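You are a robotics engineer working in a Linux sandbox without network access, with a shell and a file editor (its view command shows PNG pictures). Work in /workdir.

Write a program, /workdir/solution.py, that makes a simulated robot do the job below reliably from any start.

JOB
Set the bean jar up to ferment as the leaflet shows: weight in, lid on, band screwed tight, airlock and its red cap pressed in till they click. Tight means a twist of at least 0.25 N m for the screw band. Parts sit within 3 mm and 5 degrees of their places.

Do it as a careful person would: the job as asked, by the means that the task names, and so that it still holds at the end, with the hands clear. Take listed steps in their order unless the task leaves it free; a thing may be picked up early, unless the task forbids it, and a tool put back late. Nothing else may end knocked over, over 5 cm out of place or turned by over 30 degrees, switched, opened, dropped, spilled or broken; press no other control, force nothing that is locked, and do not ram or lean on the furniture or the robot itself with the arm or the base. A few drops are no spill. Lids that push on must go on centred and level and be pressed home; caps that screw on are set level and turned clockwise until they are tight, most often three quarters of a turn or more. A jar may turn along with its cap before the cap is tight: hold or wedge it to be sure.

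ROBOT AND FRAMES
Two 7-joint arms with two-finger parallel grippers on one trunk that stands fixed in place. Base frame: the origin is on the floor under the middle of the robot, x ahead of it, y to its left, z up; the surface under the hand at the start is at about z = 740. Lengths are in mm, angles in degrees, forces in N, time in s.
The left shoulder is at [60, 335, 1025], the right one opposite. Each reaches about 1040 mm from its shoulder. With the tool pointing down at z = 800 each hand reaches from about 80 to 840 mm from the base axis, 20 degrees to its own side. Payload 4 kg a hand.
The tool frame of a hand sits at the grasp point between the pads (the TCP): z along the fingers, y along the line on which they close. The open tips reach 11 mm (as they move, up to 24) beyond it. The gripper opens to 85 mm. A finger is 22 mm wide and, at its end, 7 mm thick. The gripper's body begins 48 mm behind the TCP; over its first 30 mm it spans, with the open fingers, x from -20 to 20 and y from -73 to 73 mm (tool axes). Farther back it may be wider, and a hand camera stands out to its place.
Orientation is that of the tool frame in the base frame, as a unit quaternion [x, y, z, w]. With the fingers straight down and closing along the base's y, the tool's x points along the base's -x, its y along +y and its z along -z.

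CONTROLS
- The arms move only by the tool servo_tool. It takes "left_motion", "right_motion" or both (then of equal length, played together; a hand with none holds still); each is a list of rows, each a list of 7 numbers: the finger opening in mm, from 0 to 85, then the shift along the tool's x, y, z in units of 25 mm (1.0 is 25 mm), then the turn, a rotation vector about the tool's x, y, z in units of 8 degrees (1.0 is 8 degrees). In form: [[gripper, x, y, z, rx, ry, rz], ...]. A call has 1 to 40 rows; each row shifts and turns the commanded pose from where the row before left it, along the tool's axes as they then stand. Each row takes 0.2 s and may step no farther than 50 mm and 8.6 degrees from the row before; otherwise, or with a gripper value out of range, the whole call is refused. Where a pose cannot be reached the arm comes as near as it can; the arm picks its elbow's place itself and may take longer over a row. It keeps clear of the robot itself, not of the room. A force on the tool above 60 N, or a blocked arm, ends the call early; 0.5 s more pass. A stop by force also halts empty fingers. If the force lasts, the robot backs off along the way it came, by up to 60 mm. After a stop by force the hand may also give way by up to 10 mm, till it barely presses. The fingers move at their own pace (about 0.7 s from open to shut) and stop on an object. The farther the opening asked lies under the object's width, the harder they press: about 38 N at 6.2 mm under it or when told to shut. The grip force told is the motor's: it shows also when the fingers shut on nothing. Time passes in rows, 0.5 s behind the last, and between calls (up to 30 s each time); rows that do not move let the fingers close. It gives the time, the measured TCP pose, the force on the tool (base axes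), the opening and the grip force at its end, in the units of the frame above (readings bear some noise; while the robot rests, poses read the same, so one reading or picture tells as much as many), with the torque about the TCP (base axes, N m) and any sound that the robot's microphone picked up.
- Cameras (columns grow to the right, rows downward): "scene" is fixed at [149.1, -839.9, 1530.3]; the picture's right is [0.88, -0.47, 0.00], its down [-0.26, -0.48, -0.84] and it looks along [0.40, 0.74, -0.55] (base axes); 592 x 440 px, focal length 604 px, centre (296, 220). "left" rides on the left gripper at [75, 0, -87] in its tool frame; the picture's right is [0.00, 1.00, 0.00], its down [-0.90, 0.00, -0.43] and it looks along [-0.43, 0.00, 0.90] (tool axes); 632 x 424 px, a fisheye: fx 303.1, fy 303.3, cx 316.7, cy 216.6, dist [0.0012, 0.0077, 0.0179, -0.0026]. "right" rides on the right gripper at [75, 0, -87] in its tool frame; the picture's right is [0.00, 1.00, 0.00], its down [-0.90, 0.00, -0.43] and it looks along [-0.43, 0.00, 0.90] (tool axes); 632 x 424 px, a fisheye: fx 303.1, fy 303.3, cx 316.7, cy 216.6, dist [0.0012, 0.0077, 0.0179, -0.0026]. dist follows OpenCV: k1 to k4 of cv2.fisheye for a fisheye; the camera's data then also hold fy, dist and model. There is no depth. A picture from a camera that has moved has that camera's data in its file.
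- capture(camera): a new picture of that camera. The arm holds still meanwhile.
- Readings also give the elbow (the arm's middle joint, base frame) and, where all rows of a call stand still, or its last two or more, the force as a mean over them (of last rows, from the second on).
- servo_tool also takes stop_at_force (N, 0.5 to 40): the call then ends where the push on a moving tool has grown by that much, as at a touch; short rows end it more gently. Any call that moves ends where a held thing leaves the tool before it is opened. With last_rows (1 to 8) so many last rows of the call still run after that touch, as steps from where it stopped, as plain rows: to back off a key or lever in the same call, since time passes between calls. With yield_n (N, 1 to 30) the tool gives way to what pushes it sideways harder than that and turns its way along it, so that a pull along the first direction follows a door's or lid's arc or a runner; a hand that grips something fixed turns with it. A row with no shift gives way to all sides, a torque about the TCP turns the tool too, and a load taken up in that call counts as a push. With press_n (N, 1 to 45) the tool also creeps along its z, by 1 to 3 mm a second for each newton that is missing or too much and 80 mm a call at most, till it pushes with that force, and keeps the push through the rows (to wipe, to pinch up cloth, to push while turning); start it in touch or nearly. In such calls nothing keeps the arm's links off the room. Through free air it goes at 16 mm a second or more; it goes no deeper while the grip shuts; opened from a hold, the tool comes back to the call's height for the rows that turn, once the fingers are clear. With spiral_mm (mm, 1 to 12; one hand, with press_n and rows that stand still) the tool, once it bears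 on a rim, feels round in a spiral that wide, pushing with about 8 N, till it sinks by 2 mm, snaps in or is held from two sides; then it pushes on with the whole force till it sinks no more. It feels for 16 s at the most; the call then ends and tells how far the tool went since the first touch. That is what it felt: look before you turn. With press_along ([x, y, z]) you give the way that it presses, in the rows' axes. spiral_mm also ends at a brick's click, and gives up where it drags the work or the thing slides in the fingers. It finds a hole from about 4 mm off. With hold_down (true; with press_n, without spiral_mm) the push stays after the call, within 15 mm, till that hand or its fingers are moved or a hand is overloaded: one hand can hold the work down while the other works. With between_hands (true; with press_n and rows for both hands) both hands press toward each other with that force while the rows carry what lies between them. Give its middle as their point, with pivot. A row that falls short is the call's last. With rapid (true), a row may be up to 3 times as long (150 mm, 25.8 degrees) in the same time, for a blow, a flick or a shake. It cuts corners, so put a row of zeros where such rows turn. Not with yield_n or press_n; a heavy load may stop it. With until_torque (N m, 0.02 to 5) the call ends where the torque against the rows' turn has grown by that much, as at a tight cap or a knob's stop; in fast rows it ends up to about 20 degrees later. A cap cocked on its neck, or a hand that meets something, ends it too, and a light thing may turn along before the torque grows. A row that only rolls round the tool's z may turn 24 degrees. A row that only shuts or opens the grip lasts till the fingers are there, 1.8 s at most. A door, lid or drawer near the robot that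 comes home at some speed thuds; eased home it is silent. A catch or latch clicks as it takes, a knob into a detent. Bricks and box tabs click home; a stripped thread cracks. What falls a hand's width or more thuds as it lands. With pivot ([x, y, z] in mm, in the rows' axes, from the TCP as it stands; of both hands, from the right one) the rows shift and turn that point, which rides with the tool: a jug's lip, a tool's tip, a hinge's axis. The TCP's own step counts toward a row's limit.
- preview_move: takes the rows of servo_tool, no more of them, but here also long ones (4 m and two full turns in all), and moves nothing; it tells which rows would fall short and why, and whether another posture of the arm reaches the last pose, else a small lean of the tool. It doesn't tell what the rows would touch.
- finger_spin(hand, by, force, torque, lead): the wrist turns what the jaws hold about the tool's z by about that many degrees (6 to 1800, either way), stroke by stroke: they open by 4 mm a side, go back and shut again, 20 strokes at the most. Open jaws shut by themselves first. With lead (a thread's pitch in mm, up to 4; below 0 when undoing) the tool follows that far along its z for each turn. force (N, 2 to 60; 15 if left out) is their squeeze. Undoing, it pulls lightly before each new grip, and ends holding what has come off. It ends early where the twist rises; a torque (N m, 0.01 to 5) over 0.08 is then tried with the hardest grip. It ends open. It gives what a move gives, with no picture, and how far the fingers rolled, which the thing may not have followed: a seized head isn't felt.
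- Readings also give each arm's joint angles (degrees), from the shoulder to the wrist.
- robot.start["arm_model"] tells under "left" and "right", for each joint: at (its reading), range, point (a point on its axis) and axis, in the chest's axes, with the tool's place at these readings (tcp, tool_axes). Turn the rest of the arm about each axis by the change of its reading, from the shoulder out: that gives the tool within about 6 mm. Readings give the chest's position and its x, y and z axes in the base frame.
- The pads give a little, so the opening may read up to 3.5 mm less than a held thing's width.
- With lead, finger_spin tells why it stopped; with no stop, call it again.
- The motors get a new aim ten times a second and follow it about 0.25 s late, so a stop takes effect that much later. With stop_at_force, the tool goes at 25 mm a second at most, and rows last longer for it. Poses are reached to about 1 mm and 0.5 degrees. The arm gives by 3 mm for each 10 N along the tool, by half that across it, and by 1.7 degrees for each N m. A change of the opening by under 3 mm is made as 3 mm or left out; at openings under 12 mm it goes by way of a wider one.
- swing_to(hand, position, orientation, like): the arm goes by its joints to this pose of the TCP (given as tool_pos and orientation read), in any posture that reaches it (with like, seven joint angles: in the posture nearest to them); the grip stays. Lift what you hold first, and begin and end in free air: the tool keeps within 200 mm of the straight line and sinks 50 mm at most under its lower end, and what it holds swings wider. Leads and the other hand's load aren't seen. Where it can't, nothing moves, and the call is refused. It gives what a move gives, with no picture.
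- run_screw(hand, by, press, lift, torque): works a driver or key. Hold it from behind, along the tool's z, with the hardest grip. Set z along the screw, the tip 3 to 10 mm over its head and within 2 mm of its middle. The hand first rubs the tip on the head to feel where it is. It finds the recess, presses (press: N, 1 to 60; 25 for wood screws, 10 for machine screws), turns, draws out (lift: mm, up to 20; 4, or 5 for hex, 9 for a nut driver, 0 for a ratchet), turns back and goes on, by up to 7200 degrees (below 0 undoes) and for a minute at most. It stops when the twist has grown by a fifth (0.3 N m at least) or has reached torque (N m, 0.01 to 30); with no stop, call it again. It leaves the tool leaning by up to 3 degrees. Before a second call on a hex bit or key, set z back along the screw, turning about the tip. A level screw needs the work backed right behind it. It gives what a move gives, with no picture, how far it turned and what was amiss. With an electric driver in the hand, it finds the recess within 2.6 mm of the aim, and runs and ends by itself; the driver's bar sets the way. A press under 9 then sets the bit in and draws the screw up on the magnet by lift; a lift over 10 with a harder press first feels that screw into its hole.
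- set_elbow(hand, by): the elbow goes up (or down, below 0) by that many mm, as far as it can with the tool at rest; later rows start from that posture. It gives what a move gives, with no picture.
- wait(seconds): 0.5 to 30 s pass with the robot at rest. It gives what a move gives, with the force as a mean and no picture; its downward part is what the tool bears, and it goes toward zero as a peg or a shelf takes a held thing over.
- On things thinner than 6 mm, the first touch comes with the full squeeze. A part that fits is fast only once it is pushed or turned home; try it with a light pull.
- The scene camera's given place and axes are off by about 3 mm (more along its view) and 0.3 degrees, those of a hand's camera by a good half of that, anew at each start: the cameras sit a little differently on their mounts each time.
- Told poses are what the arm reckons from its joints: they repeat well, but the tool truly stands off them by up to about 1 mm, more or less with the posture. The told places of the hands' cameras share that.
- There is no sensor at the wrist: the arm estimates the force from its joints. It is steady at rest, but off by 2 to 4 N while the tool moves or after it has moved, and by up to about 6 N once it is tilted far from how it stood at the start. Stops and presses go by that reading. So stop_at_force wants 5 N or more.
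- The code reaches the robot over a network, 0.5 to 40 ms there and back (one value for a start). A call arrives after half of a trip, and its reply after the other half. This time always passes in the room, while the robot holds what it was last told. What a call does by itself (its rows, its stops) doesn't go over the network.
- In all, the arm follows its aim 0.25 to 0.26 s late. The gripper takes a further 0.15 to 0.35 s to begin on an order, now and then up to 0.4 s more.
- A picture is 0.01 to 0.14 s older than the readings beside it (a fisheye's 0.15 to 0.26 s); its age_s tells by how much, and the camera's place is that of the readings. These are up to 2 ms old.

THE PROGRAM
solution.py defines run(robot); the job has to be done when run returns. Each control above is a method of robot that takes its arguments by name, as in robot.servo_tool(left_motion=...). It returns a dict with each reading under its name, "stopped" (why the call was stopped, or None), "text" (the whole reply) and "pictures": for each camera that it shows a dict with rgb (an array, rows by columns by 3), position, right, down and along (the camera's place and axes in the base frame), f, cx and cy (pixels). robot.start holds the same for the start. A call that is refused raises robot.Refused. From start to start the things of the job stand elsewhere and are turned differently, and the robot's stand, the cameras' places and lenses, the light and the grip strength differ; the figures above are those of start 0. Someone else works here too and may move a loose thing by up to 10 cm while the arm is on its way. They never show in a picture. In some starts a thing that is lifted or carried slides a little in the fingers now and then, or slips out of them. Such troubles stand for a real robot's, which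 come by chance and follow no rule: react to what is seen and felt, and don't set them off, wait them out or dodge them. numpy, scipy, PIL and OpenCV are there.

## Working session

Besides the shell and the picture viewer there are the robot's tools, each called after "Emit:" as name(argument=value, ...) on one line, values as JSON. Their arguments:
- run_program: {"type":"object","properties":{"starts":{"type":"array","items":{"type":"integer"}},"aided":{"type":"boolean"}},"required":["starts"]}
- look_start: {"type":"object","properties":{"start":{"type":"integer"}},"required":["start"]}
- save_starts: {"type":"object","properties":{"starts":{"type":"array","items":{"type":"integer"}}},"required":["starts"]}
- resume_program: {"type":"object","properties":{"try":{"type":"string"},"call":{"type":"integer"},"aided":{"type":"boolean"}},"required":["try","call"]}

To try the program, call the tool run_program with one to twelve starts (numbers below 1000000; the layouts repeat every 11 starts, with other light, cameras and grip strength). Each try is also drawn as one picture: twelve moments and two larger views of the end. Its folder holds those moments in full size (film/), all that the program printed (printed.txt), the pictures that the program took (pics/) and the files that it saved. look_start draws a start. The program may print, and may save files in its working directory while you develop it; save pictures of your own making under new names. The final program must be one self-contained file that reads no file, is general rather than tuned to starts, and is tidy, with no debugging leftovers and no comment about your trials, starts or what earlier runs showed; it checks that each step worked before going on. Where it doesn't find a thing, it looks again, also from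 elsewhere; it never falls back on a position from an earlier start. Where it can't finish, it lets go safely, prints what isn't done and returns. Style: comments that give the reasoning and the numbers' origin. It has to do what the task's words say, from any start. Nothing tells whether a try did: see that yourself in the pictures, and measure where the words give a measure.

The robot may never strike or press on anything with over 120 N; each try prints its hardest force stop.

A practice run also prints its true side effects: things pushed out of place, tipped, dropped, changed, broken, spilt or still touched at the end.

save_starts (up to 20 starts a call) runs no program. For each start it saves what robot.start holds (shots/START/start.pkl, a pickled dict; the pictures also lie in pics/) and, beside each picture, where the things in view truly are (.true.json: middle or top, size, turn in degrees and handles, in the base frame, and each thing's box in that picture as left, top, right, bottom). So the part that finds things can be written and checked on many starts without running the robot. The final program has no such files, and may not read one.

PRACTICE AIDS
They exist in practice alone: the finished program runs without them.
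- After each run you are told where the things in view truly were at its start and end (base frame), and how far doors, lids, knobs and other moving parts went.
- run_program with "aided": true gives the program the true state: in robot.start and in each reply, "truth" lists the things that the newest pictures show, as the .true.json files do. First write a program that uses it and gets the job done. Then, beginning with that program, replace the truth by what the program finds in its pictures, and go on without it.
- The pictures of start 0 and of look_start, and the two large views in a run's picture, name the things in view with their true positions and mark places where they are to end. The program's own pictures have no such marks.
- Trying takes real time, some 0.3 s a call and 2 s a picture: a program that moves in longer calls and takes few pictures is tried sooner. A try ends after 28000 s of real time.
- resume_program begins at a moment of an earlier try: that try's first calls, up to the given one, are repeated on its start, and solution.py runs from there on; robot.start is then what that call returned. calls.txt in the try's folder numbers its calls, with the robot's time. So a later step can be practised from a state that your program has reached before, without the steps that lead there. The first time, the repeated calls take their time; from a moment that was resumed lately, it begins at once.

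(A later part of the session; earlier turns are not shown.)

```bash
cd /workdir && wc -l src/*.py && cat src/a_base.py && cat mk.sh
```

```text
  211 src/a_base.py
  370 src/b_see.py
  270 src/c_arm.py
  665 src/d_job.py
 1516 total
"""Sets a jar of beans up to ferment: weight, lid, screw band, airlock, red cap.

Lengths are in mm, angles in degrees, forces in N; places are in the base frame.
"""
from collections import namedtuple
from operator import attrgetter

import cv2
import numpy as np
from scipy.ndimage import gaussian_filter1d, uniform_filter1d
from scipy.spatial.transform import Rotation

TABLE = 740.0            # height of the table top
BOARD = TABLE + 8        # top of the two boards that the parts lie on
UP = np.array([0.0, 0.0, 1.0])
FLAT = np.array([1.0, 1.0, 0.0])

# A round thing's place: its middle and its axis, from its foot to its top.
Pose = namedtuple("Pose", "centre axis")


class Trouble(Exception):
    """A step did not work out; the message says how."""


class Unreachable(Trouble):
    """A thing cannot be seen or got at."""


# ---------------------------------------------------------------- geometry

def vec(*values):
    return np.array(values, float)


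def norm(v):
    return float(np.linalg.norm(v))


def unit(v):
    return v / (np.linalg.norm(v, axis=-1, keepdims=True) + 1e-12)


def angle(a, b):
    return float(np.degrees(np.arccos(np.clip(unit(a) @ unit(b), -1, 1))))


def heading(azimuth):
    return vec(np.cos(np.radians(azimuth)), np.sin(np.radians(azimuth)), 0)


def azimuth_of(v):
    return float(np.degrees(np.arctan2(v[1], v[0])))


def turn(axis, degrees):
    return Rotation.from_rotvec(unit(axis) * np.radians(degrees)).as_matrix()


def turn_onto(a, b):
    """The smallest rotation that takes direction a to direction b."""
    return turn(np.cross(a, b), angle(a, b))


def frame_of(axis):
    """A right-handed frame (in columns) whose z is the given axis."""
    x = unit(np.cross(np.eye(3)[np.argmin(np.abs(axis))], axis))
    return np.column_stack([x, np.cross(axis, x), axis])


def tool_frame(camera_side, lean=0.0, toward=0.0):
    """Fingers down with the camera (the tool's x) on the side of one azimuth,
    then leaned so that the fingers point toward another."""
    x = heading(camera_side)
    return turn(heading(toward - 90), lean) @ np.column_stack([x, np.cross(-UP, x), -UP])


def ramp(x, zero, one):
    return np.clip((x - zero) / (one - zero), 0, 1)


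# ---------------------------------------------------------------- the hand

def tip_reach(opening):
    """How far the finger tips reach past the TCP: 11 open and 24 shut, on the
    arc of the 57 mm links that carry them."""
    return -32.85 + np.sqrt(57.15 ** 2 - (opening / 2 - 5.85) ** 2)


def hand_boxes(opening):
    """The hand as boxes (low corner, high corner) in the tool frame, camera last."""
    y, z = opening / 2, tip_reach(opening)
    finger = [(11, y, y + 7.5, z - 38, z),                    # pad
              (7.5, y + 7, y + 13, z - 40, z - 6),            # its backing
              (20, y + 1, y + 30, -75, z - 38),               # knuckle
              (14, y + 20, min(73, y + 56), -90, z - 45)]     # outer link
    boxes = []
    for half, inner, outer, back, front in finger:
        boxes += [[(-half, inner, back), (half, outer, front)],
                  [(-half, -outer, back), (half, -inner, front)]]
    boxes += [[(-20, -45, -70), (20, 45, -58)],               # palm
              [(-38, -45, -170), (38, 45, -68)],              # body
              [(-57, -20, -120), (-30, 20, -80)],             # cable block
              [(-46, -46, -340), (46, 46, -150)],             # wrist
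              [(30, -46, -170), (83, 46, -133)],              # housing behind the camera
              [(35, -16, -114), (99, 16, -79)]]               # camera
    return np.array(boxes, float)


def box_points(boxes):
    """Points spread over the boxes, 12 mm apart at most."""
    grids = [np.meshgrid(*[np.linspace(a, b, int((b - a) / 12) + 2) for a, b in zip(*box)])
             for box in boxes]
    return np.vstack([np.stack(grid, -1).reshape(-1, 3) for grid in grids])


# ---------------------------------------------------------------- the things

class Shape:
    """A solid of revolution. Its outline lists (radius, height) anticlockwise from
    the foot. Above dark_from it is black."""

    def __init__(self, name, colour, outline, dark_from=np.inf):
        self.name, self.colour = name, colour
        self.corners = np.array(outline, float)
        self.radius, self.height = self.corners.max(0)
        self.corners[:, 1] -= self.height / 2
        self.dark_from = dark_from - self.height / 2
        self.faces = np.roll(self.corners, -1, 0) - self.corners
        self.normals = unit(self.faces[:, ::-1] * [1, -1])
        self.dark = self.corners[:, 1] + self.faces[:, 1] / 2 > self.dark_from
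        # The section, in 0.1 mm cells, is shrunk a little: a ray that only
        # grazes the surface must count as free.
        cells = np.round((self.corners + [0, self.height / 2 + 1]) * 10).astype(np.int32)
        section = np.zeros((int(self.height * 10) + 21, int(self.radius * 10) + 11), np.uint8)
        self.section = cv2.erode(cv2.fillPoly(section, [cells], 1), np.ones((7, 7))) > 0
        rings = [(i, a) for i, (r, _) in enumerate(self.corners) if r > 0
                 for a in np.linspace(0, 2 * np.pi, max(16, int(r * 2.5)), endpoint=False)]
        self.ring, self.ring_angle = (np.array(column) for column in zip(*rings))
        walls = [(i, t) for i, face in enumerate(self.faces) if face[1] > 0.9
                 for t in np.linspace(0, 1, 2 * int(norm(face) / 2.5 + 1) + 1)[1::2]]
        self.wall, self.wall_part = (np.array(column) for column in zip(*walls))

    @staticmethod
    def spin(flat, angles):
        return np.column_stack([flat[:, 0] * np.cos(angles), flat[:, 0] * np.sin(angles), flat[:, 1]])

    def inside(self, points):
        r = (np.hypot(points[..., 0], points[..., 1]) * 10).astype(int)
        h = ((points[..., 2] + self.height / 2 + 1) * 10).astype(int)
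        rows, columns = self.section.shape
        return self.section[np.clip(h, 0, rows - 1), np.minimum(r, columns - 1)]

    def edges(self, eye):
        """The edges seen from eye, all in the shape's own frame: points, directions
        across the edge (away from its face), whether that face is black, and
        whether the other side has another colour."""
        # Rings, where two faces meet.
        i, a = self.ring, self.ring_angle
        points = self.spin(self.corners[i], a)
        after, before = (np.sum(self.spin(self.normals[j], a) * (eye - points), 1) > 0
                         for j in (i, i - 1))
        into_face = self.spin(np.where(after[:, None], self.faces[i], -self.faces[i - 1]), a)
        across = unit(np.cross(np.column_stack([-np.sin(a), np.cos(a), 0 * a]), eye - points))
        across *= -np.sign(np.sum(across * into_face, 1))[:, None]
        keep = after | before
        found = [(points[keep], across[keep], self.dark[np.where(after, i, i - 1)][keep],
                  (after & before)[keep], (self.dark[i] != self.dark[i - 1])[keep])]
        # Flanks, where the line of sight grazes a wall.
        flat = self.corners[self.wall] + self.faces[self.wall] * self.wall_part[:, None]
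        normal = self.normals[self.wall]
        cos = (flat[:, 0] - normal[:, 1] * (eye[2] - flat[:, 1]) / normal[:, 0]) / (norm(eye[:2]) + 1e-9)
        keep = np.abs(cos) < 1
        no = np.zeros(keep.sum(), bool)
        for side in (1, -1):
            a = np.arctan2(eye[1], eye[0]) + side * np.arccos(cos[keep])
            found.append((self.spin(flat[keep], a), self.spin(normal[keep], a),
                          self.dark[self.wall][keep], no, no))
        points, across, dark, crease, two_tone = (np.concatenate(column) for column in zip(*found))
        steps = np.arange(1, np.hypot(2 * self.radius, self.height), 1.5)[:, None]
        toward_eye = unit(eye - points)[:, None] * steps
        seen = ~self.inside(points[:, None] + toward_eye).any(1)
        behind = (points + 0.7 * across)[:, None] - toward_eye
        hit = self.inside(behind)
        hit_dark = behind[np.arange(len(points)), hit.argmax(1), 2] > self.dark_from + 0.1
        contrast = np.where(crease, two_tone, ~hit.any(1) | (hit_dark != dark))
        return points[seen], across[seen], dark[seen], contrast[seen]

    def cloud(self, pose):
        """Points on the surface, 4 mm apart, for keeping the hand clear of it."""
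        flat = np.vstack([corner + face * t for corner, face in zip(self.corners, self.faces)
                          for t in np.arange(0, 1, 4 / norm(face))])
        angles = np.linspace(0, 2 * np.pi, int(self.radius * 1.5), endpoint=False)
        points = self.spin(np.repeat(flat, len(angles), 0), np.tile(angles, len(flat)))
        return pose.centre + points @ frame_of(pose.axis).T


# The outlines were measured in close side views of the parts.
WEIGHT = Shape("weight", "blue", [(0, 0), (20.5, 0), (22, 1.5), (22, 8), (20, 10), (7, 10),
                                  (7, 24), (5, 26), (0, 26)])
LID = Shape("lid", "pale", [(5.5, 0), (20, 0), (23, 6), (26, 6), (26, 9), (10, 9), (10, 23),
                            (5.5, 23)], dark_from=9)
GROMMET = Shape("grommet", "dark", [(5.5, 0), (10, 0), (10, 14), (5.5, 14)])
BAND = Shape("screw band", "gold", [(28, 0), (30.5, 0), (31, 17), (30, 18), (21.7, 18), (21.7, 16),
                                    (28, 16)])
AIRLOCK = Shape("airlock", "pale", [(0, 0), (4.5, 0), (4.5, 17.5), (8, 17.5), (8, 30.5), (15.6, 38.5),
                                    (15.6, 93), (13.6, 93), (13.6, 40), (0, 40)])
CAP = Shape("red cap", "red", [(17, 0), (19, 0), (19, 14), (18, 15), (0, 15), (0, 13), (17, 13)])
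JAR = Shape("jar", "glass", [(0, 0), (29, 0), (31, 3), (31, 104), (26, 116), (26, 135), (23.5, 135),
                             (23.5, 100), (0, 100)])
PEG = Shape("peg", "dark", [(0, 0), (11, 0), (11, 20), (0, 20)])
#!/bin/bash
cd /workdir; cat src/a_base.py src/b_see.py src/c_arm.py src/d_job.py "$@" > solution.py; python3 -c "import solution"; rm -rf __pycache__
```

```bash
cd /workdir && cat src/b_see.py
```

```text
# ---------------------------------------------------------------- pictures

class View:
    """A hand camera's picture. hands holds (position, rotation, opening) of each
    hand at that moment, the camera's own first. mount is the camera's place in the
    tool frame and cast its colour cast, each None until it has been measured."""

    def __init__(self, picture, hands, mount, cast):
        self.picture, self.hands = picture, hands
        self.axes = np.array([picture[key] for key in ("right", "down", "along")], float)
        self.eye = np.array(picture["position"], float) if mount is None else hands[0][0] + hands[0][1] @ mount
        self.rgb = cv2.GaussianBlur(picture["rgb"].astype(np.float32), (0, 0), 0.6)
        self.cast = self.table_colour() if cast is None else cast
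        self.colours = self.classify()

    def project(self, points):
        x, y, z = np.moveaxis((points - self.eye) @ self.axes.T, -1, 0)
        r = np.hypot(x, y) + 1e-9
        t = np.minimum(np.arctan2(r, z), 1.4)
        p = self.picture
        scale = t * np.polyval([*p["dist"][::-1], 1], t * t) / r
        return np.stack([p["cx"] + p["f"] * scale * x, p["cy"] + p["fy"] * scale * y], -1)

    def read(self, image, points):
        """The image's values at a two-dimensional array of points."""
        return cv2.remap(image, self.project(points).astype(np.float32), None, cv2.INTER_LINEAR)

    def sees(self, points, margin=1.5):
        """Which points lie in the picture and not behind a hand."""
        pixels = self.project(points)
        rows, columns = self.rgb.shape[:2]
        # The lens leaves the corners black from 63 degrees off its axis on.
        seen = ((pixels > 4) & (pixels < [columns - 5, rows - 5])).all(-1)
        seen &= unit(points - self.eye) @ self.axes[2] > 0.5
        for i, (position, rotation, opening) in enumerate(self.hands):
            eye = (self.eye - position) @ rotation
            slope = 1 / ((points[seen] - self.eye) @ rotation + 1e-9)
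            free = np.ones(len(slope), bool)
            for low, high in hand_boxes(opening)[:None if i else -1]:
                a, b = (low - margin - eye) * slope, (high + margin - eye) * slope
                enter, leave = np.minimum(a, b).max(1), np.maximum(a, b).min(1)
                free &= (enter > np.minimum(leave, 1)) | (leave < 0)
            seen[seen] = free
        return seen

    def table_colour(self):
        """The logarithm of the table's median colour, which gives the camera's cast."""
        x, y = np.mgrid[300:800:15, -400:400:15]
        points = np.stack([x, y, np.full(x.shape, TABLE)], -1)
        return np.log(np.median(self.read(self.rgb, points)[self.sees(points)], 0) + 4)

    def classify(self):
        """How much each pixel looks like each material, from 0 to 1. The bounds lie
        between the materials' measured colours, all taken relative to the table:
        (red, blue) is (-0.25, 0) for a board, (-0.18, 0.15) for white and grey,
        (0, -0.35) for the band, (-0.3, -0.3) for the beans' cut ends, and the glass
        takes about 0.1 off the red of whatever lies behind it."""
        log = np.log(self.rgb + 4) - self.cast.astype(np.float32)
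        red, blue, light = log[..., 0] - log[..., 1], log[..., 2] - log[..., 1], log.mean(-1)
        # Where the band mirrors a lamp it is as white as the picture gets.
        glare = ramp(self.rgb[..., 0] / np.percentile(self.rgb[..., 0], 99.95), 0.8, 0.92) * ramp(light, 0.3, 0.5)
        colours = {
            "dark": ramp(light, -0.6, -1.0),
            "blue": ramp(blue - red, 0.5, 0.75),
            "red": ramp(red, 0.3, 0.55),
            "bean": ramp(red, -0.15, -0.25) * ramp(blue, -0.1, -0.22),
            "glass": ramp(red, 0.03, -0.17),
            "board": ramp(red, -0.14, -0.2) * ramp(np.abs(blue), 0.11, 0.07) * ramp(light, -0.1, 0.1),
            "pale": (ramp(blue, 0.05, 0.11) * ramp(red, -0.06, -0.12) * ramp(blue - red, 0.6, 0.45)
                     * ramp(light, -0.4, 0.1)),
            "gold": np.maximum(ramp(blue, -0.12, -0.25) * ramp(red, -0.25, -0.15), glare) * ramp(red, 0.5, 0.3),
        }
        return {name: image.astype(np.float32) for name, image in colours.items()}


# ---------------------------------------------------------------- fitting a shape

STEP = 0.5                                  # pixels between samples across an edge
OFFSETS = np.arange(-48, 49) * STEP


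def edge_strength(view, points, across):
    """Along a line across each edge point: how strong an edge lies at each offset
    (0 to 1), the gradient itself, the lines, and the size of a pixel there."""
    pixel = np.linalg.norm(points - view.eye, axis=1) / view.picture["f"]
    lines = points[:, None] + (across * pixel[:, None])[:, None] * OFFSETS[:, None]
    rgb = view.read(view.rgb, lines)
    gradient = np.linalg.norm(gaussian_filter1d(rgb, 1.4, axis=1, order=1), axis=2) / STEP
    relative = gradient / (rgb.mean(2) + 25)
    return relative / (relative + 0.06), gradient, lines, pixel


def peak_offsets(score, gradient, width):
    """For each line the best edge within width pixels: its offset and score."""
    peak = np.zeros(score.shape, bool)
    peak[:, 1:-1] = (gradient[:, 1:-1] > gradient[:, :-2]) & (gradient[:, 1:-1] >= gradient[:, 2:])
    score = score * peak * (np.abs(OFFSETS) <= width)
    best = np.clip((score * np.exp(-(OFFSETS / width) ** 2)).argmax(1), 1, len(OFFSETS) - 2)
    rows = np.arange(len(best))
    a, b, c = (gradient[rows, best + k] for k in (-1, 0, 1))
    vertex = np.clip(0.5 * (a - c) / np.minimum(a - 2 * b + c, -1e-6), -1, 1)
    return OFFSETS[best] + STEP * vertex, score[rows, best]


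Evidence = namedtuple("Evidence", "score step gradient motion contrast view")


def evidence(shape, pose, views):
    """What the views show across the edges that the shape would have at this pose.
    motion tells by how many pixels each edge moves for a shift (3 numbers, mm)
    and a tilt (2 numbers, radians, toward the x and y of the shape's frame)."""
    frame = frame_of(pose.axis)
    found = []
    for number, view in enumerate(views):
        points, across, dark, contrast = shape.edges((view.eye - pose.centre) @ frame)
        arms, across = points @ frame.T, across @ frame.T
        seen = view.sees(pose.centre + arms)
        if seen.sum() < 10:
            continue
        arms, across, dark, contrast = arms[seen], across[seen], dark[seen], contrast[seen]
        score, gradient, lines, pixel = edge_strength(view, pose.centre + arms, across)
        # A true edge has the part's colour just inside it and, where it is
        # an outline, not just outside.
        own = np.where(dark[:, None], view.read(view.colours["dark"], lines),
                       view.read(view.colours[shape.colour], lines))
        near, wide = uniform_filter1d(own, 5, axis=1), uniform_filter1d(own, 12, axis=1)
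        score = score * (0.2 + 0.8 * np.roll(near, 5, 1))
        score *= np.where(contrast[:, None], 1 - 0.8 * np.roll(near, -5, 1), 0.4)
        step = (np.roll(wide, 6, 1) - np.roll(wide, -6, 1)) * contrast[:, None]
        step[:, :6] = step[:, -6:] = 0
        twist = np.cross(arms, across)
        motion = np.column_stack([across, twist @ frame[:, 1], -twist @ frame[:, 0]]) / pixel[:, None]
        found.append((score, step, gradient, motion, contrast, np.full(len(score), number)))
    return Evidence(*(np.concatenate(column) for column in zip(*found))) if found else None


def moved(pose, change):
    return Pose(pose.centre + change[:3], unit(pose.axis + frame_of(pose.axis)[:, :2] @ change[3:]))


Fit = namedtuple("Fit", "centre axis support")
support_of = attrgetter("support")


def fit(shape, guess, views, shift, tilt, axes=np.eye(3)):
    """The pose near guess at which the shape's edges match the views. shift (mm) and
    tilt (degrees) are how far off the guess may be along each of the axes (columns).
    support is the share of the outline that is found, in the worst of the views."""
    spread = (axes * np.square(shift)) @ axes.T
    sway = (axes * np.square(np.radians(tilt))) @ axes.T
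    random = np.random.default_rng(0)
    pose, covariance = Pose(guess.centre, guess.axis), None

    def belief(pose):
        """The guess as covariance and mean of a change to this pose."""
        sideways = frame_of(pose.axis)[:, :2]
        matrix = np.zeros((5, 5))
        matrix[:3, :3], matrix[3:, 3:] = spread, sideways.T @ sway @ sideways
        return matrix, np.r_[guess.centre - pose.centre, guess.axis @ sideways]

    # Coarse to fine: try many poses against blurred edges and close in on the best,
    # since the nearest edge is often a shadow's or the background's.
    for blur in (3, 2.5, 2, 1.5, 1, 0.7):
        seen = evidence(shape, pose, views)
        if seen is None:
            return Fit(*pose, 0.0)
        prior, mean = belief(pose)
        if covariance is None:
            covariance = prior
        table = gaussian_filter1d(seen.score, blur / STEP, axis=1) * np.sqrt(blur) + 0.5 * seen.step
        table[:, [0, -1]] = 0
        changes = random.multivariate_normal(np.zeros(5), covariance, 1500)
        cells = np.clip(np.rint((changes @ seen.motion.T - OFFSETS[0]) / STEP), 0, len(OFFSETS) - 1)
        total = table[np.arange(len(table)), cells.astype(int)].sum(1) / max(seen.contrast.sum(), 20)
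        total -= 0.004 * np.sum((changes - mean) @ np.linalg.inv(prior) * (changes - mean), 1)
        best = changes[np.argsort(total)[-30:]]
        before = frame_of(pose.axis)[:, :2]
        pose = moved(pose, best.mean(0))
        carry = np.eye(5)
        carry[3:, 3:] = frame_of(pose.axis)[:, :2].T @ before
        covariance = carry @ (1.5 * np.cov(best.T) + 0.1 * covariance) @ carry.T
    # Then least squares on the edges' exact places. Neighbouring points err alike,
    # so eight of them count as one measurement of half a pixel.
    for width in (3, 2.5, 2, 2):
        seen = evidence(shape, pose, views)
        if seen is None:
            return Fit(*pose, 0.0)
        offset, score = peak_offsets(seen.score, seen.gradient, width)
        prior, mean = belief(pose)
        stiffness, change = np.linalg.inv(prior), np.zeros(5)
        for _ in range(4):
            weight = score / (1 + ((offset - seen.motion @ change) / 0.7) ** 2) / (8 * 0.5 ** 2)
            weighted = seen.motion.T * weight
            change = np.linalg.solve(weighted @ seen.motion + stiffness, weighted @ offset + stiffness @ mean)
        pose = moved(pose, change)
    # An edge is found if it lies within 1.2 pixels or 0.6 mm, which the outlines are good to.
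    near = np.maximum(1.2, 0.6 * np.linalg.norm(seen.motion[:, :3], axis=1))
    match = (np.abs(offset - seen.motion @ change) < near) & (score > 0.15)
    shares = [match[seen.contrast & (seen.view == k)].sum() / max(20, np.sum(seen.contrast & (seen.view == k)))
              for k in range(len(views))]
    return Fit(*pose, float(min(shares)))


# Straight edges of a finger pad that its own camera sees, each from one end to the
# other as (x, distance out from the pad's face, distance back from the tip), and
# the direction from its dark to its bright side: the rubber's tip and far side,
# then both long sides and the rear end of the grey strip behind the rubber.
PAD_EDGES = [((-6, 0, 0.3), (6, 0, 0.3), (0, 0, 1)),
             ((-10.65, 0, 6), (-10.65, 0, 28), (-1, 0, 0)),
             ((11, 1.65, 6), (11, 1.65, 32), (0, 1, 0)),
             ((11, 6.8, 13), (11, 6.8, 32), (0, -1, 0)),
             ((11, 2.8, 37.5), (11, 5.3, 37.5), (0, 0, 1))]


def measure_mount(view):
    """The camera's true place in the tool frame, told from where the open fingers
    show; None if they are not made out. The told place may be 4 mm off."""
    position, rotation, opening = view.hands[0]
    lines = [(np.linspace(a, b, int(norm(vec(*a) - b) / 1.5) + 3), vec(*a) - b, bright)
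             for a, b, bright in PAD_EDGES]
    points, across = [], []
    for side in (1, -1):
        for line, along, bright in lines:
            at = position + ((line * [1, 1, -1] + [0, opening / 2, tip_reach(opening)]) * [1, side, 1]) @ rotation.T
            normal = unit(np.cross(rotation @ (along * [1, side, -1]), view.eye - at))
            points.append(at)
            across.append(normal * np.sign(normal @ rotation @ (vec(*bright) * [1, side, 1]))[:, None])
    points, across = np.vstack(points), np.vstack(across)
    shift = np.zeros(3)
    for first in (True, False, False):
        score, gradient, samples, pixel = edge_strength(view, points + shift, across)
        score *= np.gradient(view.read(view.rgb, samples).sum(2), axis=1) > 0
        motion = across / pixel[:, None]
        if first:
            changes = np.mgrid[-7:7.1:0.5, -7:7.1:0.5, -7:7.1:0.5].reshape(3, -1).T
            cells = np.clip(np.rint((changes @ motion.T - OFFSETS[0]) / STEP), 0, len(OFFSETS) - 1)
            shift = changes[score[np.arange(len(score)), cells.astype(np.int16)].sum(1).argmax()]
            continue
        offset, score = peak_offsets(score, gradient, 2.5)
        weighted = motion.T * score / (1 + (offset / 0.7) ** 2)
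        shift = shift + np.linalg.solve(weighted @ motion + 0.1 * np.eye(3), weighted @ offset)
    made_out = np.mean((np.abs(offset) < 1) & (score > 0.2)) > 0.6
    return (view.eye - shift - position) @ rotation if made_out else None


# ---------------------------------------------------------------- finding things

CELL = 2.5                                  # mm a cell in a plan of the table
PAD = 24                                    # cells from a pattern's middle to its edge
WHOLE_TABLE = (vec(210, -650), vec(1000, 650))
KERNEL_X, KERNEL_Y = np.mgrid[-PAD:PAD + 1, -PAD:PAD + 1] * CELL


def ring(inner, outer):
    r = np.hypot(KERNEL_X, KERNEL_Y)
    return (r >= inner) & (r <= outer)


def lying_airlock(azimuth):
    """The pattern of an airlock whose cup points to this azimuth."""
    x, y, _ = heading(azimuth)
    along, aside = KERNEL_X * x + KERNEL_Y * y, np.abs(KERNEL_Y * x - KERNEL_X * y)
    outside = aside - np.interp(along, [-47, -30, -16, -8, 47], [4, 6, 8, 16, 16])
    body = (np.abs(along) < 43) & (outside < -2)
    border = (np.abs(along) < 58) & (outside < 14) & ((np.abs(along) > 51) | (outside > 4))
    return [("pale", 16, body & (along > -8), 0.75), ("pale", 16, body & (along <= -8), 0.35),
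            ("pale", 16, border, -1.2), ("dark", 16, body, -1)]


# How each thing looks from above, for each way that its axis may point: terms of
# (colour, height over the boards, area, weight) that add up to about 1 on a match.
PATTERNS = {
    WEIGHT: [(UP, [("blue", 8, ring(0, 18), 1), ("blue", 8, ring(32, 42), -1)])],
    LID: [(UP, [("pale", 9, ring(15, 23), 0.85), ("dark", 14, ring(0, 10), 0.35), ("pale", 9, ring(33, 43), -1)])],
    BAND: [(UP, [("gold", 14, ring(22, 29), 1.1), ("gold", 14, ring(10, 16), -0.6), ("gold", 14, ring(40, 48), -1)])],
    CAP: [(UP, [("red", 10, ring(0, 15), 1), ("red", 10, ring(27, 37), -1), ("gold", 10, ring(27, 37), -1)])],
    AIRLOCK: [(heading(azimuth), lying_airlock(azimuth)) for azimuth in range(0, 360, 12)],
    JAR: [(UP, [("bean", 93, ring(0, 25), 1.2), ("bean", 93, ring(32, 42), -1.2)])],
    PEG: [(UP, [("dark", 20, ring(0, 4), 0.8), ("board", 20, ring(7, 10), 0.2), ("board", 0, ring(25, 35), 0.2),
                ("pale", 0, ring(7, 25), -0.5), ("dark", 20, ring(8, 13), -0.8)])],
}


def around(place, reach):
    return place[:2] - reach, place[:2] + reach


def convex(mask):
    """The mask with each of its patches filled out to its convex hull."""
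    filled = np.zeros(mask.shape, np.uint8)
    for contour in cv2.findContours(mask.astype(np.uint8), cv2.RETR_EXTERNAL, cv2.CHAIN_APPROX_SIMPLE)[0]:
        cv2.fillConvexPoly(filled, cv2.convexHull(contour), 1)
    return filled > 0


class Plan:
    """What some views show of an area of the table, laid out as seen from above.
    jar is where the jar stands, if it is in the way rather than looked for."""

    def __init__(self, views, area=WHOLE_TABLE, jar=None):
        self.views, self.jar, self.layers = views, jar, {}
        low, high = area[0] - PAD * CELL, area[1] + PAD * CELL
        x, y = np.mgrid[low[0]:high[0]:CELL, low[1]:high[1]:CELL]
        self.ground = np.stack([x, y, np.full(x.shape, BOARD)], -1)
        self.paper = {}
        for view in views:
            # The leaflet shows every part again. It is where half of a 90 mm square
            # is white; the lid, the largest white part, fills a quarter of one.
            white, seen = (cv2.blur(layer, (36, 36)) for layer in self.lay_out(view, "pale", 0))
            self.paper[view] = white > 0.45 * seen + 0.05

    def lay_out(self, view, colour, height):
        """A colour's share at each cell of a level plane, and whether the cell is seen."""
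        grid = self.ground + height * UP
        coarse = grid[::2, ::2]
        seen = view.sees(coarse, 4)
        if self.jar is not None:
            for z in np.arange(TABLE + 20, min(TABLE + 240, view.eye[2]), 20):
                passing = view.eye + (coarse - view.eye) * (view.eye[2] - z) / (view.eye[2] - BOARD - height)
                seen &= np.linalg.norm((passing - self.jar)[..., :2], axis=-1) > (34 if z < TABLE + 150 else 21)
        seen = seen.repeat(2, 0).repeat(2, 1)[:len(grid), :grid.shape[1]].astype(np.float32)
        return view.read(view.colours[colour], grid) * seen, seen

    def layer(self, view, colour, height):
        if (view, colour, height) not in self.layers:
            self.layers[view, colour, height] = self.lay_out(view, colour, height)
        return self.layers[view, colour, height]

    def find(self, shape, raised=0):
        """Roughly where the thing lies, raised by so much over the boards, and how well
        it matches there, over all views."""
        allowed = np.zeros(self.ground.shape[:2], bool)
        allowed[PAD:-PAD, PAD:-PAD] = True
        off_paper = {view: 1 - cv2.dilate(paper.astype(np.float32), np.ones((7, 7)))
                     for view, paper in self.paper.items()}
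        best = None
        for axis, terms in PATTERNS[shape]:
            total, count = 0, 0.15
            for view in self.views:
                score, trust = 0, None
                for colour, height, mask, weight in terms:
                    kernel = (mask / mask.sum()).astype(np.float32)
                    share, seen = (cv2.filter2D(layer, -1, kernel) for layer in self.layer(view, colour, height + raised))
                    score = score + weight * share / (seen + 0.02)
                    if trust is None:
                        trust = ramp(seen, 0.4, 0.9) * off_paper[view]
                total, count = total + score * trust, count + trust
            score = 1.15 * total / count * allowed
            cell = np.unravel_index(score.argmax(), score.shape)
            if best is None or score[cell] > best.support:
                rise = shape.radius if shape is AIRLOCK else shape.height / 2
                foot = TABLE if shape is JAR else BOARD + raised
                best = Fit(vec(*self.ground[cell][:2], foot + rise), axis, float(score[cell]))
        return best

    def boards(self):
        """Points on the boards. They are convex, which fills in what parts and shadows hide."""
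        share, seen = np.sum([self.layer(view, "board", 0) for view in self.views], 0)
        mask = cv2.morphologyEx((share > 0.5 * seen + 0.1).astype(np.uint8), cv2.MORPH_OPEN, np.ones((5, 5)))
        return self.ground[::2, ::2][convex(mask)[::2, ::2]]

    def leaflet(self):
        """Points on the leaflet, which leans back from its foot by 0.73 mm a mm up to 265 mm."""
        paper = convex(np.any(list(self.paper.values()), 0))
        columns = [(paper[:, j].argmax(), j) for j in range(0, paper.shape[1], 4) if paper[:, j].any()]
        foot = np.array([self.ground[cell] - [8, 0, 8] for cell in columns]).reshape(-1, 3)
        # White nearer than the boards' middle is the robot's own arm.
        return np.vstack([foot[foot[:, 0] > 700] + [0.73 * rise, 0, rise] for rise in range(0, 270, 10)])
```

```bash
cd /workdir && cat src/c_arm.py
```

```text
# ---------------------------------------------------------------- the arms

UPPER_ARM, FOREARM, WRIST_TO_TCP = 420.8, 314.4, 309.0
REACH = UPPER_ARM + FOREARM - 14            # shoulder to wrist, short of a stretched elbow


def is_level(rotation):
    return rotation[2, 2] > -0.35


class Chain:
    """An arm's kinematics, from the robot's own model of it."""

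    def __init__(self, model, chest, chest_axes):
        self.at, self.range = np.array(model["at"], float), np.array(model["range"], float)
        self.points = chest + np.array(model["point"], float) @ chest_axes
        self.axes = unit(np.array(model["axis"], float) @ chest_axes)
        self.tcp = chest + np.array(model["tcp"], float) @ chest_axes
        self.tool = Rotation.from_matrix((np.array(model["tool_axes"], float) @ chest_axes).T).as_matrix()
        self.shoulder = self.points[1]
        self.roll_sign = np.sign(self.axes[6] @ self.tool[:, 2])

    def forward(self, joints):
        """The tool's pose, and a point and the axis of each joint."""
        turns = Rotation.from_rotvec(self.axes * np.radians(joints - self.at)[:, None]).as_matrix()
        rotation, origin, points, axes = np.eye(3), np.zeros(3), np.empty((7, 3)), np.empty((7, 3))
        for i in range(7):
            points[i], axes[i] = rotation @ self.points[i] + origin, rotation @ self.axes[i]
            rotation = rotation @ turns[i]
            origin = points[i] - rotation @ self.points[i]
        return rotation @ self.tcp + origin, rotation @ self.tool, points, axes

    def stretch(self, position, rotation):
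        return norm(position - WRIST_TO_TCP * rotation[:, 2] - self.shoulder)

    def elbow(self, position, rotation):
        """The elbow's place when it is 15 degrees off its highest, well clear of the table."""
        line = position - WRIST_TO_TCP * rotation[:, 2] - self.shoulder
        along = (UPPER_ARM ** 2 - FOREARM ** 2 + norm(line) ** 2) / (2 * norm(line))
        line = unit(line)
        out = turn(line, -15 * np.sign(self.shoulder[1])) @ unit(UP - line * line[2])
        return self.shoulder + along * line + np.sqrt(max(UPPER_ARM ** 2 - along ** 2, 0)) * out

    def posture(self, position, rotation):
        """Joint angles for the pose with that elbow, or None. Of the two ways to bend
        the wrist, a level hand takes the one that leaves the last joint more room."""
        if not 255 < self.stretch(position, rotation) < REACH + 4:
            return None
        elbow, joints = self.elbow(position, rotation), vec(0, 40, -15, 100, 0, 30, 0)
        for _ in range(80):
            at, facing, points, axes = self.forward(joints)
            side = unit(np.cross(points[5] - points[1], points[3] - points[1]))
            error = np.r_[position - at, 300 * Rotation.from_matrix(rotation @ facing.T).as_rotvec(),
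                          side @ (elbow - points[3])]
            if np.abs(error).max() < 0.5:
                ways = [(way + 180) % 360 - 180
                        for way in (joints, joints * [1, 1, 1, 1, 1, -1, 1] + [0, 0, 0, 0, 180, 0, 180])]
                joints = min(ways, key=lambda way: abs(way[6 if is_level(rotation) else 4]))
                return joints if abs(joints[5]) < self.range[5, 1] - 3 else None
            jacobian = np.vstack([np.cross(axes, at - points).T, 300 * axes.T,
                                  np.cross(axes, points[3] - points) @ side * (np.arange(7) < 3)])
            change = np.degrees(jacobian.T @ np.linalg.solve(jacobian @ jacobian.T + 100 * np.eye(7), error))
            joints = joints + change * min(1, 25 / np.abs(change).max())
        return None

    def at_ease(self, position, rotation):
        """Whether the pose leaves the elbow and the last joint room to move either way."""
        if not 300 < self.stretch(position, rotation) < REACH:
            return False
        joints = self.posture(position, rotation)
        return joints is not None and abs(joints[6]) < self.range[6, 1] - 15


class Arm:
    """One arm with its hand and camera. position, rotation and opening are what it was
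    last told; rows add to these, not to the measured pose."""

    def __init__(self, robot, readings, side):
        self.robot, self.readings, self.side = robot, readings, side
        self.chain = Chain(robot.start["arm_model"][side], np.array(readings["chest position"], float),
                           np.array(readings["chest axes"], float))
        self.outward = float(np.sign(self.chain.shoulder[1]))
        self.position, self.rotation, _ = self.measured()
        self.opening = 85.0
        self.mount = self.cast = self.other = None
        self.load = None                    # (shape, its pose in the tool frame) of what is held
        self.lost = None                    # (shape, where it was) of what last slipped out
        self.clicked = False

    def reading(self, name):
        return np.array(self.readings[f"{self.side}_{name}"], float)

    def measured(self):
        return (self.reading("tool_pos"), Rotation.from_quat(self.reading("orientation")).as_matrix(),
                float(self.reading("gripper_width")))

    def call(self, control, **arguments):
        try:
            reply = getattr(self.robot, control)(**arguments)
        except self.robot.Refused as refusal:
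            self.take_over()
            raise Trouble(f"the robot refused a move of the {self.side} arm: {refusal}") from None
        self.readings.update(reply)
        self.clicked |= any(word in str(reply.get("heard")) for word in ("snap", "click"))
        stopped = str(reply["stopped"])
        slipped = "left the tool" in stopped and f"{self.other.side} hand" not in stopped
        if self.load and (slipped or self.measured()[2] < 3):
            self.lost, self.load = (self.load[0], self.holding().centre), None
            self.take_over()
            raise Trouble(f"the {self.lost[0].name} slipped out of the fingers")
        return reply

    def take_over(self):
        """After a call that ended on its own, the arm is told to be where it is."""
        self.position, self.rotation, _ = self.measured()

    def look(self):
        # A picture is up to 0.26 s old, so the arm has to have been at rest that long.
        self.call("wait", seconds=0.5)
        picture = self.call("capture", camera=self.side)["pictures"][self.side]
        return View(picture, [self.measured(), self.other.measured()], self.mount, self.cast)

    def within_reach(self, position, rotation):
        """The position, drawn level toward the shoulder as far as it has to be."""
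        while self.chain.stretch(position, rotation) > REACH:
            inward = (self.chain.shoulder - position + WRIST_TO_TCP * rotation[:, 2]) * FLAT
            if norm(inward) < 10:
                break
            position = position + 3 * unit(inward)
        return position

    def roll_to(self, position, rotation):
        """How far to roll about the tool's z on the way to this pose: the way round
        that keeps the last joint within its range."""
        leaned = turn_onto(self.rotation[:, 2], rotation[:, 2]) @ self.rotation
        roll = azimuth_of(leaned.T @ rotation[:, 0])
        goal = self.chain.posture(position, rotation) if abs(roll) > 20 else None
        if goal is None:
            return roll
        now = self.reading("joint angles")
        last = (goal[6] + (0 if goal[5] * now[5] > 0 else 180) + 180) % 360 - 180
        wanted = self.chain.roll_sign * (last - now[6])
        return min((roll, roll - 360, roll + 360), key=lambda way: abs(way - wanted))

    def course(self, corners, rotation, step=40.0):
        """Poses a row apart through the corners, with the turn spread over the level
        part of the way. A row may turn 8.6 degrees."""
        lean_axis = np.cross(self.rotation[:, 2], rotation[:, 2])
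        lean, roll = angle(self.rotation[:, 2], rotation[:, 2]), self.roll_to(corners[-1], rotation)
        corners = [self.position, *corners]
        legs = np.diff(corners, axis=0)
        shares = np.linalg.norm(legs * FLAT, axis=1) + 1e-3 * np.linalg.norm(legs, axis=1) + 1e-9
        shares /= shares.sum()
        poses, done = [], 0.0
        for corner, leg, share in zip(corners, legs, shares):
            rows = int(max(norm(leg) / step, share * np.hypot(lean, roll) / 7.5) + 0.999) or 1
            for part in np.arange(1, rows + 1) / rows:
                t = done + share * part
                facing = turn(lean_axis, lean * t) @ self.rotation @ turn(UP, roll * t)
                poses.append((corner + leg * part, facing))
            done += share
        return poses

    def follow(self, poses, touch=None, pressing=False):
        """Runs through the poses. With touch (N) it ends at a contact and tells whether it did."""
        for first in range(0, len(poses), 40):
            rows = []
            for position, rotation in poses[first:first + 40]:
                shift = (position - self.position) @ self.rotation / 25
                twist = Rotation.from_matrix(self.rotation.T @ rotation).as_rotvec(degrees=True) / 8
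                rows.append([float(value) for value in (self.opening, *shift, *twist)])
                self.position, self.rotation = position, rotation
            arguments = {f"{self.side}_motion": rows, **({"stop_at_force": touch} if touch else {})}
            stopped = self.call("servo_tool", **arguments)["stopped"]
            if stopped:
                self.take_over()
                if touch and "force" in stopped:
                    return True
                raise Trouble(f"the {self.side} arm was stopped: {stopped}")
        # At 3 mm for 10 N, a push just short of a touch leaves the tool that far behind.
        position, rotation, _ = self.measured()
        off = norm(position - self.position) > 6 or angle(rotation[:, 2], self.rotation[:, 2]) > 4
        if off and not pressing:
            self.take_over()
            if not touch:
                raise Trouble(f"the {self.side} arm did not get where it was sent")
        return off

    def move(self, position, rotation=None, step=40.0, **options):
        return self.follow(self.course([position], self.rotation if rotation is None else rotation, step), **options)

    def shift(self, by, step=20.0, **options):
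        return self.move(self.position + by, step=step, **options)

    def fingers(self, opening):
        """Opens or shuts the hand and gives the width that it came to."""
        self.opening = float(min(opening, 85))
        if opening > 0:
            self.load = None
        self.follow([(self.position, self.rotation)], pressing=True)
        return self.measured()[2]

    def swing(self, position, rotation):
        """To the pose by the joints. Between fingers down and fingers level, rows would
        let the elbow sink onto the table."""
        joints = self.chain.posture(position, rotation)
        if joints is None:
            raise Trouble(f"the {self.side} arm has no posture for its next step")
        reply = self.call("swing_to", hand=self.side, position=position.tolist(), like=joints.tolist(),
                          orientation=Rotation.from_matrix(rotation).as_quat().tolist())
        self.take_over()
        if reply["stopped"] or norm(self.position - position) > 8:
            raise Trouble(f"the {self.side} arm was stopped in a swing: {reply['stopped']}")

    def mind_elbow(self):
        """Rows let the elbow wander round the line from shoulder to wrist; this brings it back up."""
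        sag = self.chain.elbow(self.position, self.rotation)[2] - self.reading("elbow")[2]
        if sag > 40:
            self.call("set_elbow", hand=self.side, by=float(sag))

    def holding(self):
        """The pose of what is held, in the base frame."""
        position, rotation, _ = self.measured()
        return Pose(position + rotation @ self.load[1].centre, rotation @ self.load[1].axis)

    def hold(self, shape, pose):
        """Notes what is held. The pads centre it between them and square it to their faces."""
        position, rotation, _ = self.measured()
        between = vec(1, 0, 1)
        self.load = shape, Pose((pose.centre - position) @ rotation * between, unit(pose.axis @ rotation * between))

    def holds(self, shape):
        return self.load is not None and self.load[0] is shape

    def spans(self, width):
        """Whether the shut fingers have that width between them. It may read 3.5 mm less."""
        return -4 < self.measured()[2] - width < 3

    def boxes(self):
        """The hand and what it holds."""
        boxes = hand_boxes(self.measured()[2])
        if self.load:
            points = self.load[0].cloud(self.load[1])
            boxes = np.vstack([boxes, [[points.min(0), points.max(0)]]])
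        return boxes

    def cloud(self):
        position, rotation, opening = self.measured()
        return position + box_points(hand_boxes(opening)) @ rotation.T

    def bearing(self, place):
        return azimuth_of(place - self.chain.shoulder)


def clearance(boxes, position, rotation, points):
    """How near the boxes of a hand at this pose come to any of the points (60 at most)."""
    local = (points - position) @ rotation
    local = local[((local > boxes[:, 0].min(0) - 60) & (local < boxes[:, 1].max(0) + 60)).all(1)]
    if not len(local):
        return 60.0
    outside = np.maximum(boxes[:, :1] - local, local - boxes[:, 1:])
    gaps = np.linalg.norm(np.maximum(outside, 0), axis=2) + np.minimum(outside.max(2), 0)
    return float(min(gaps.min(), 60.0))


def lowest(boxes, position, rotation):
    """The height of the lowest corner of the boxes."""
    return position[2] + (boxes * rotation[2]).min(1).sum(1).min()
```

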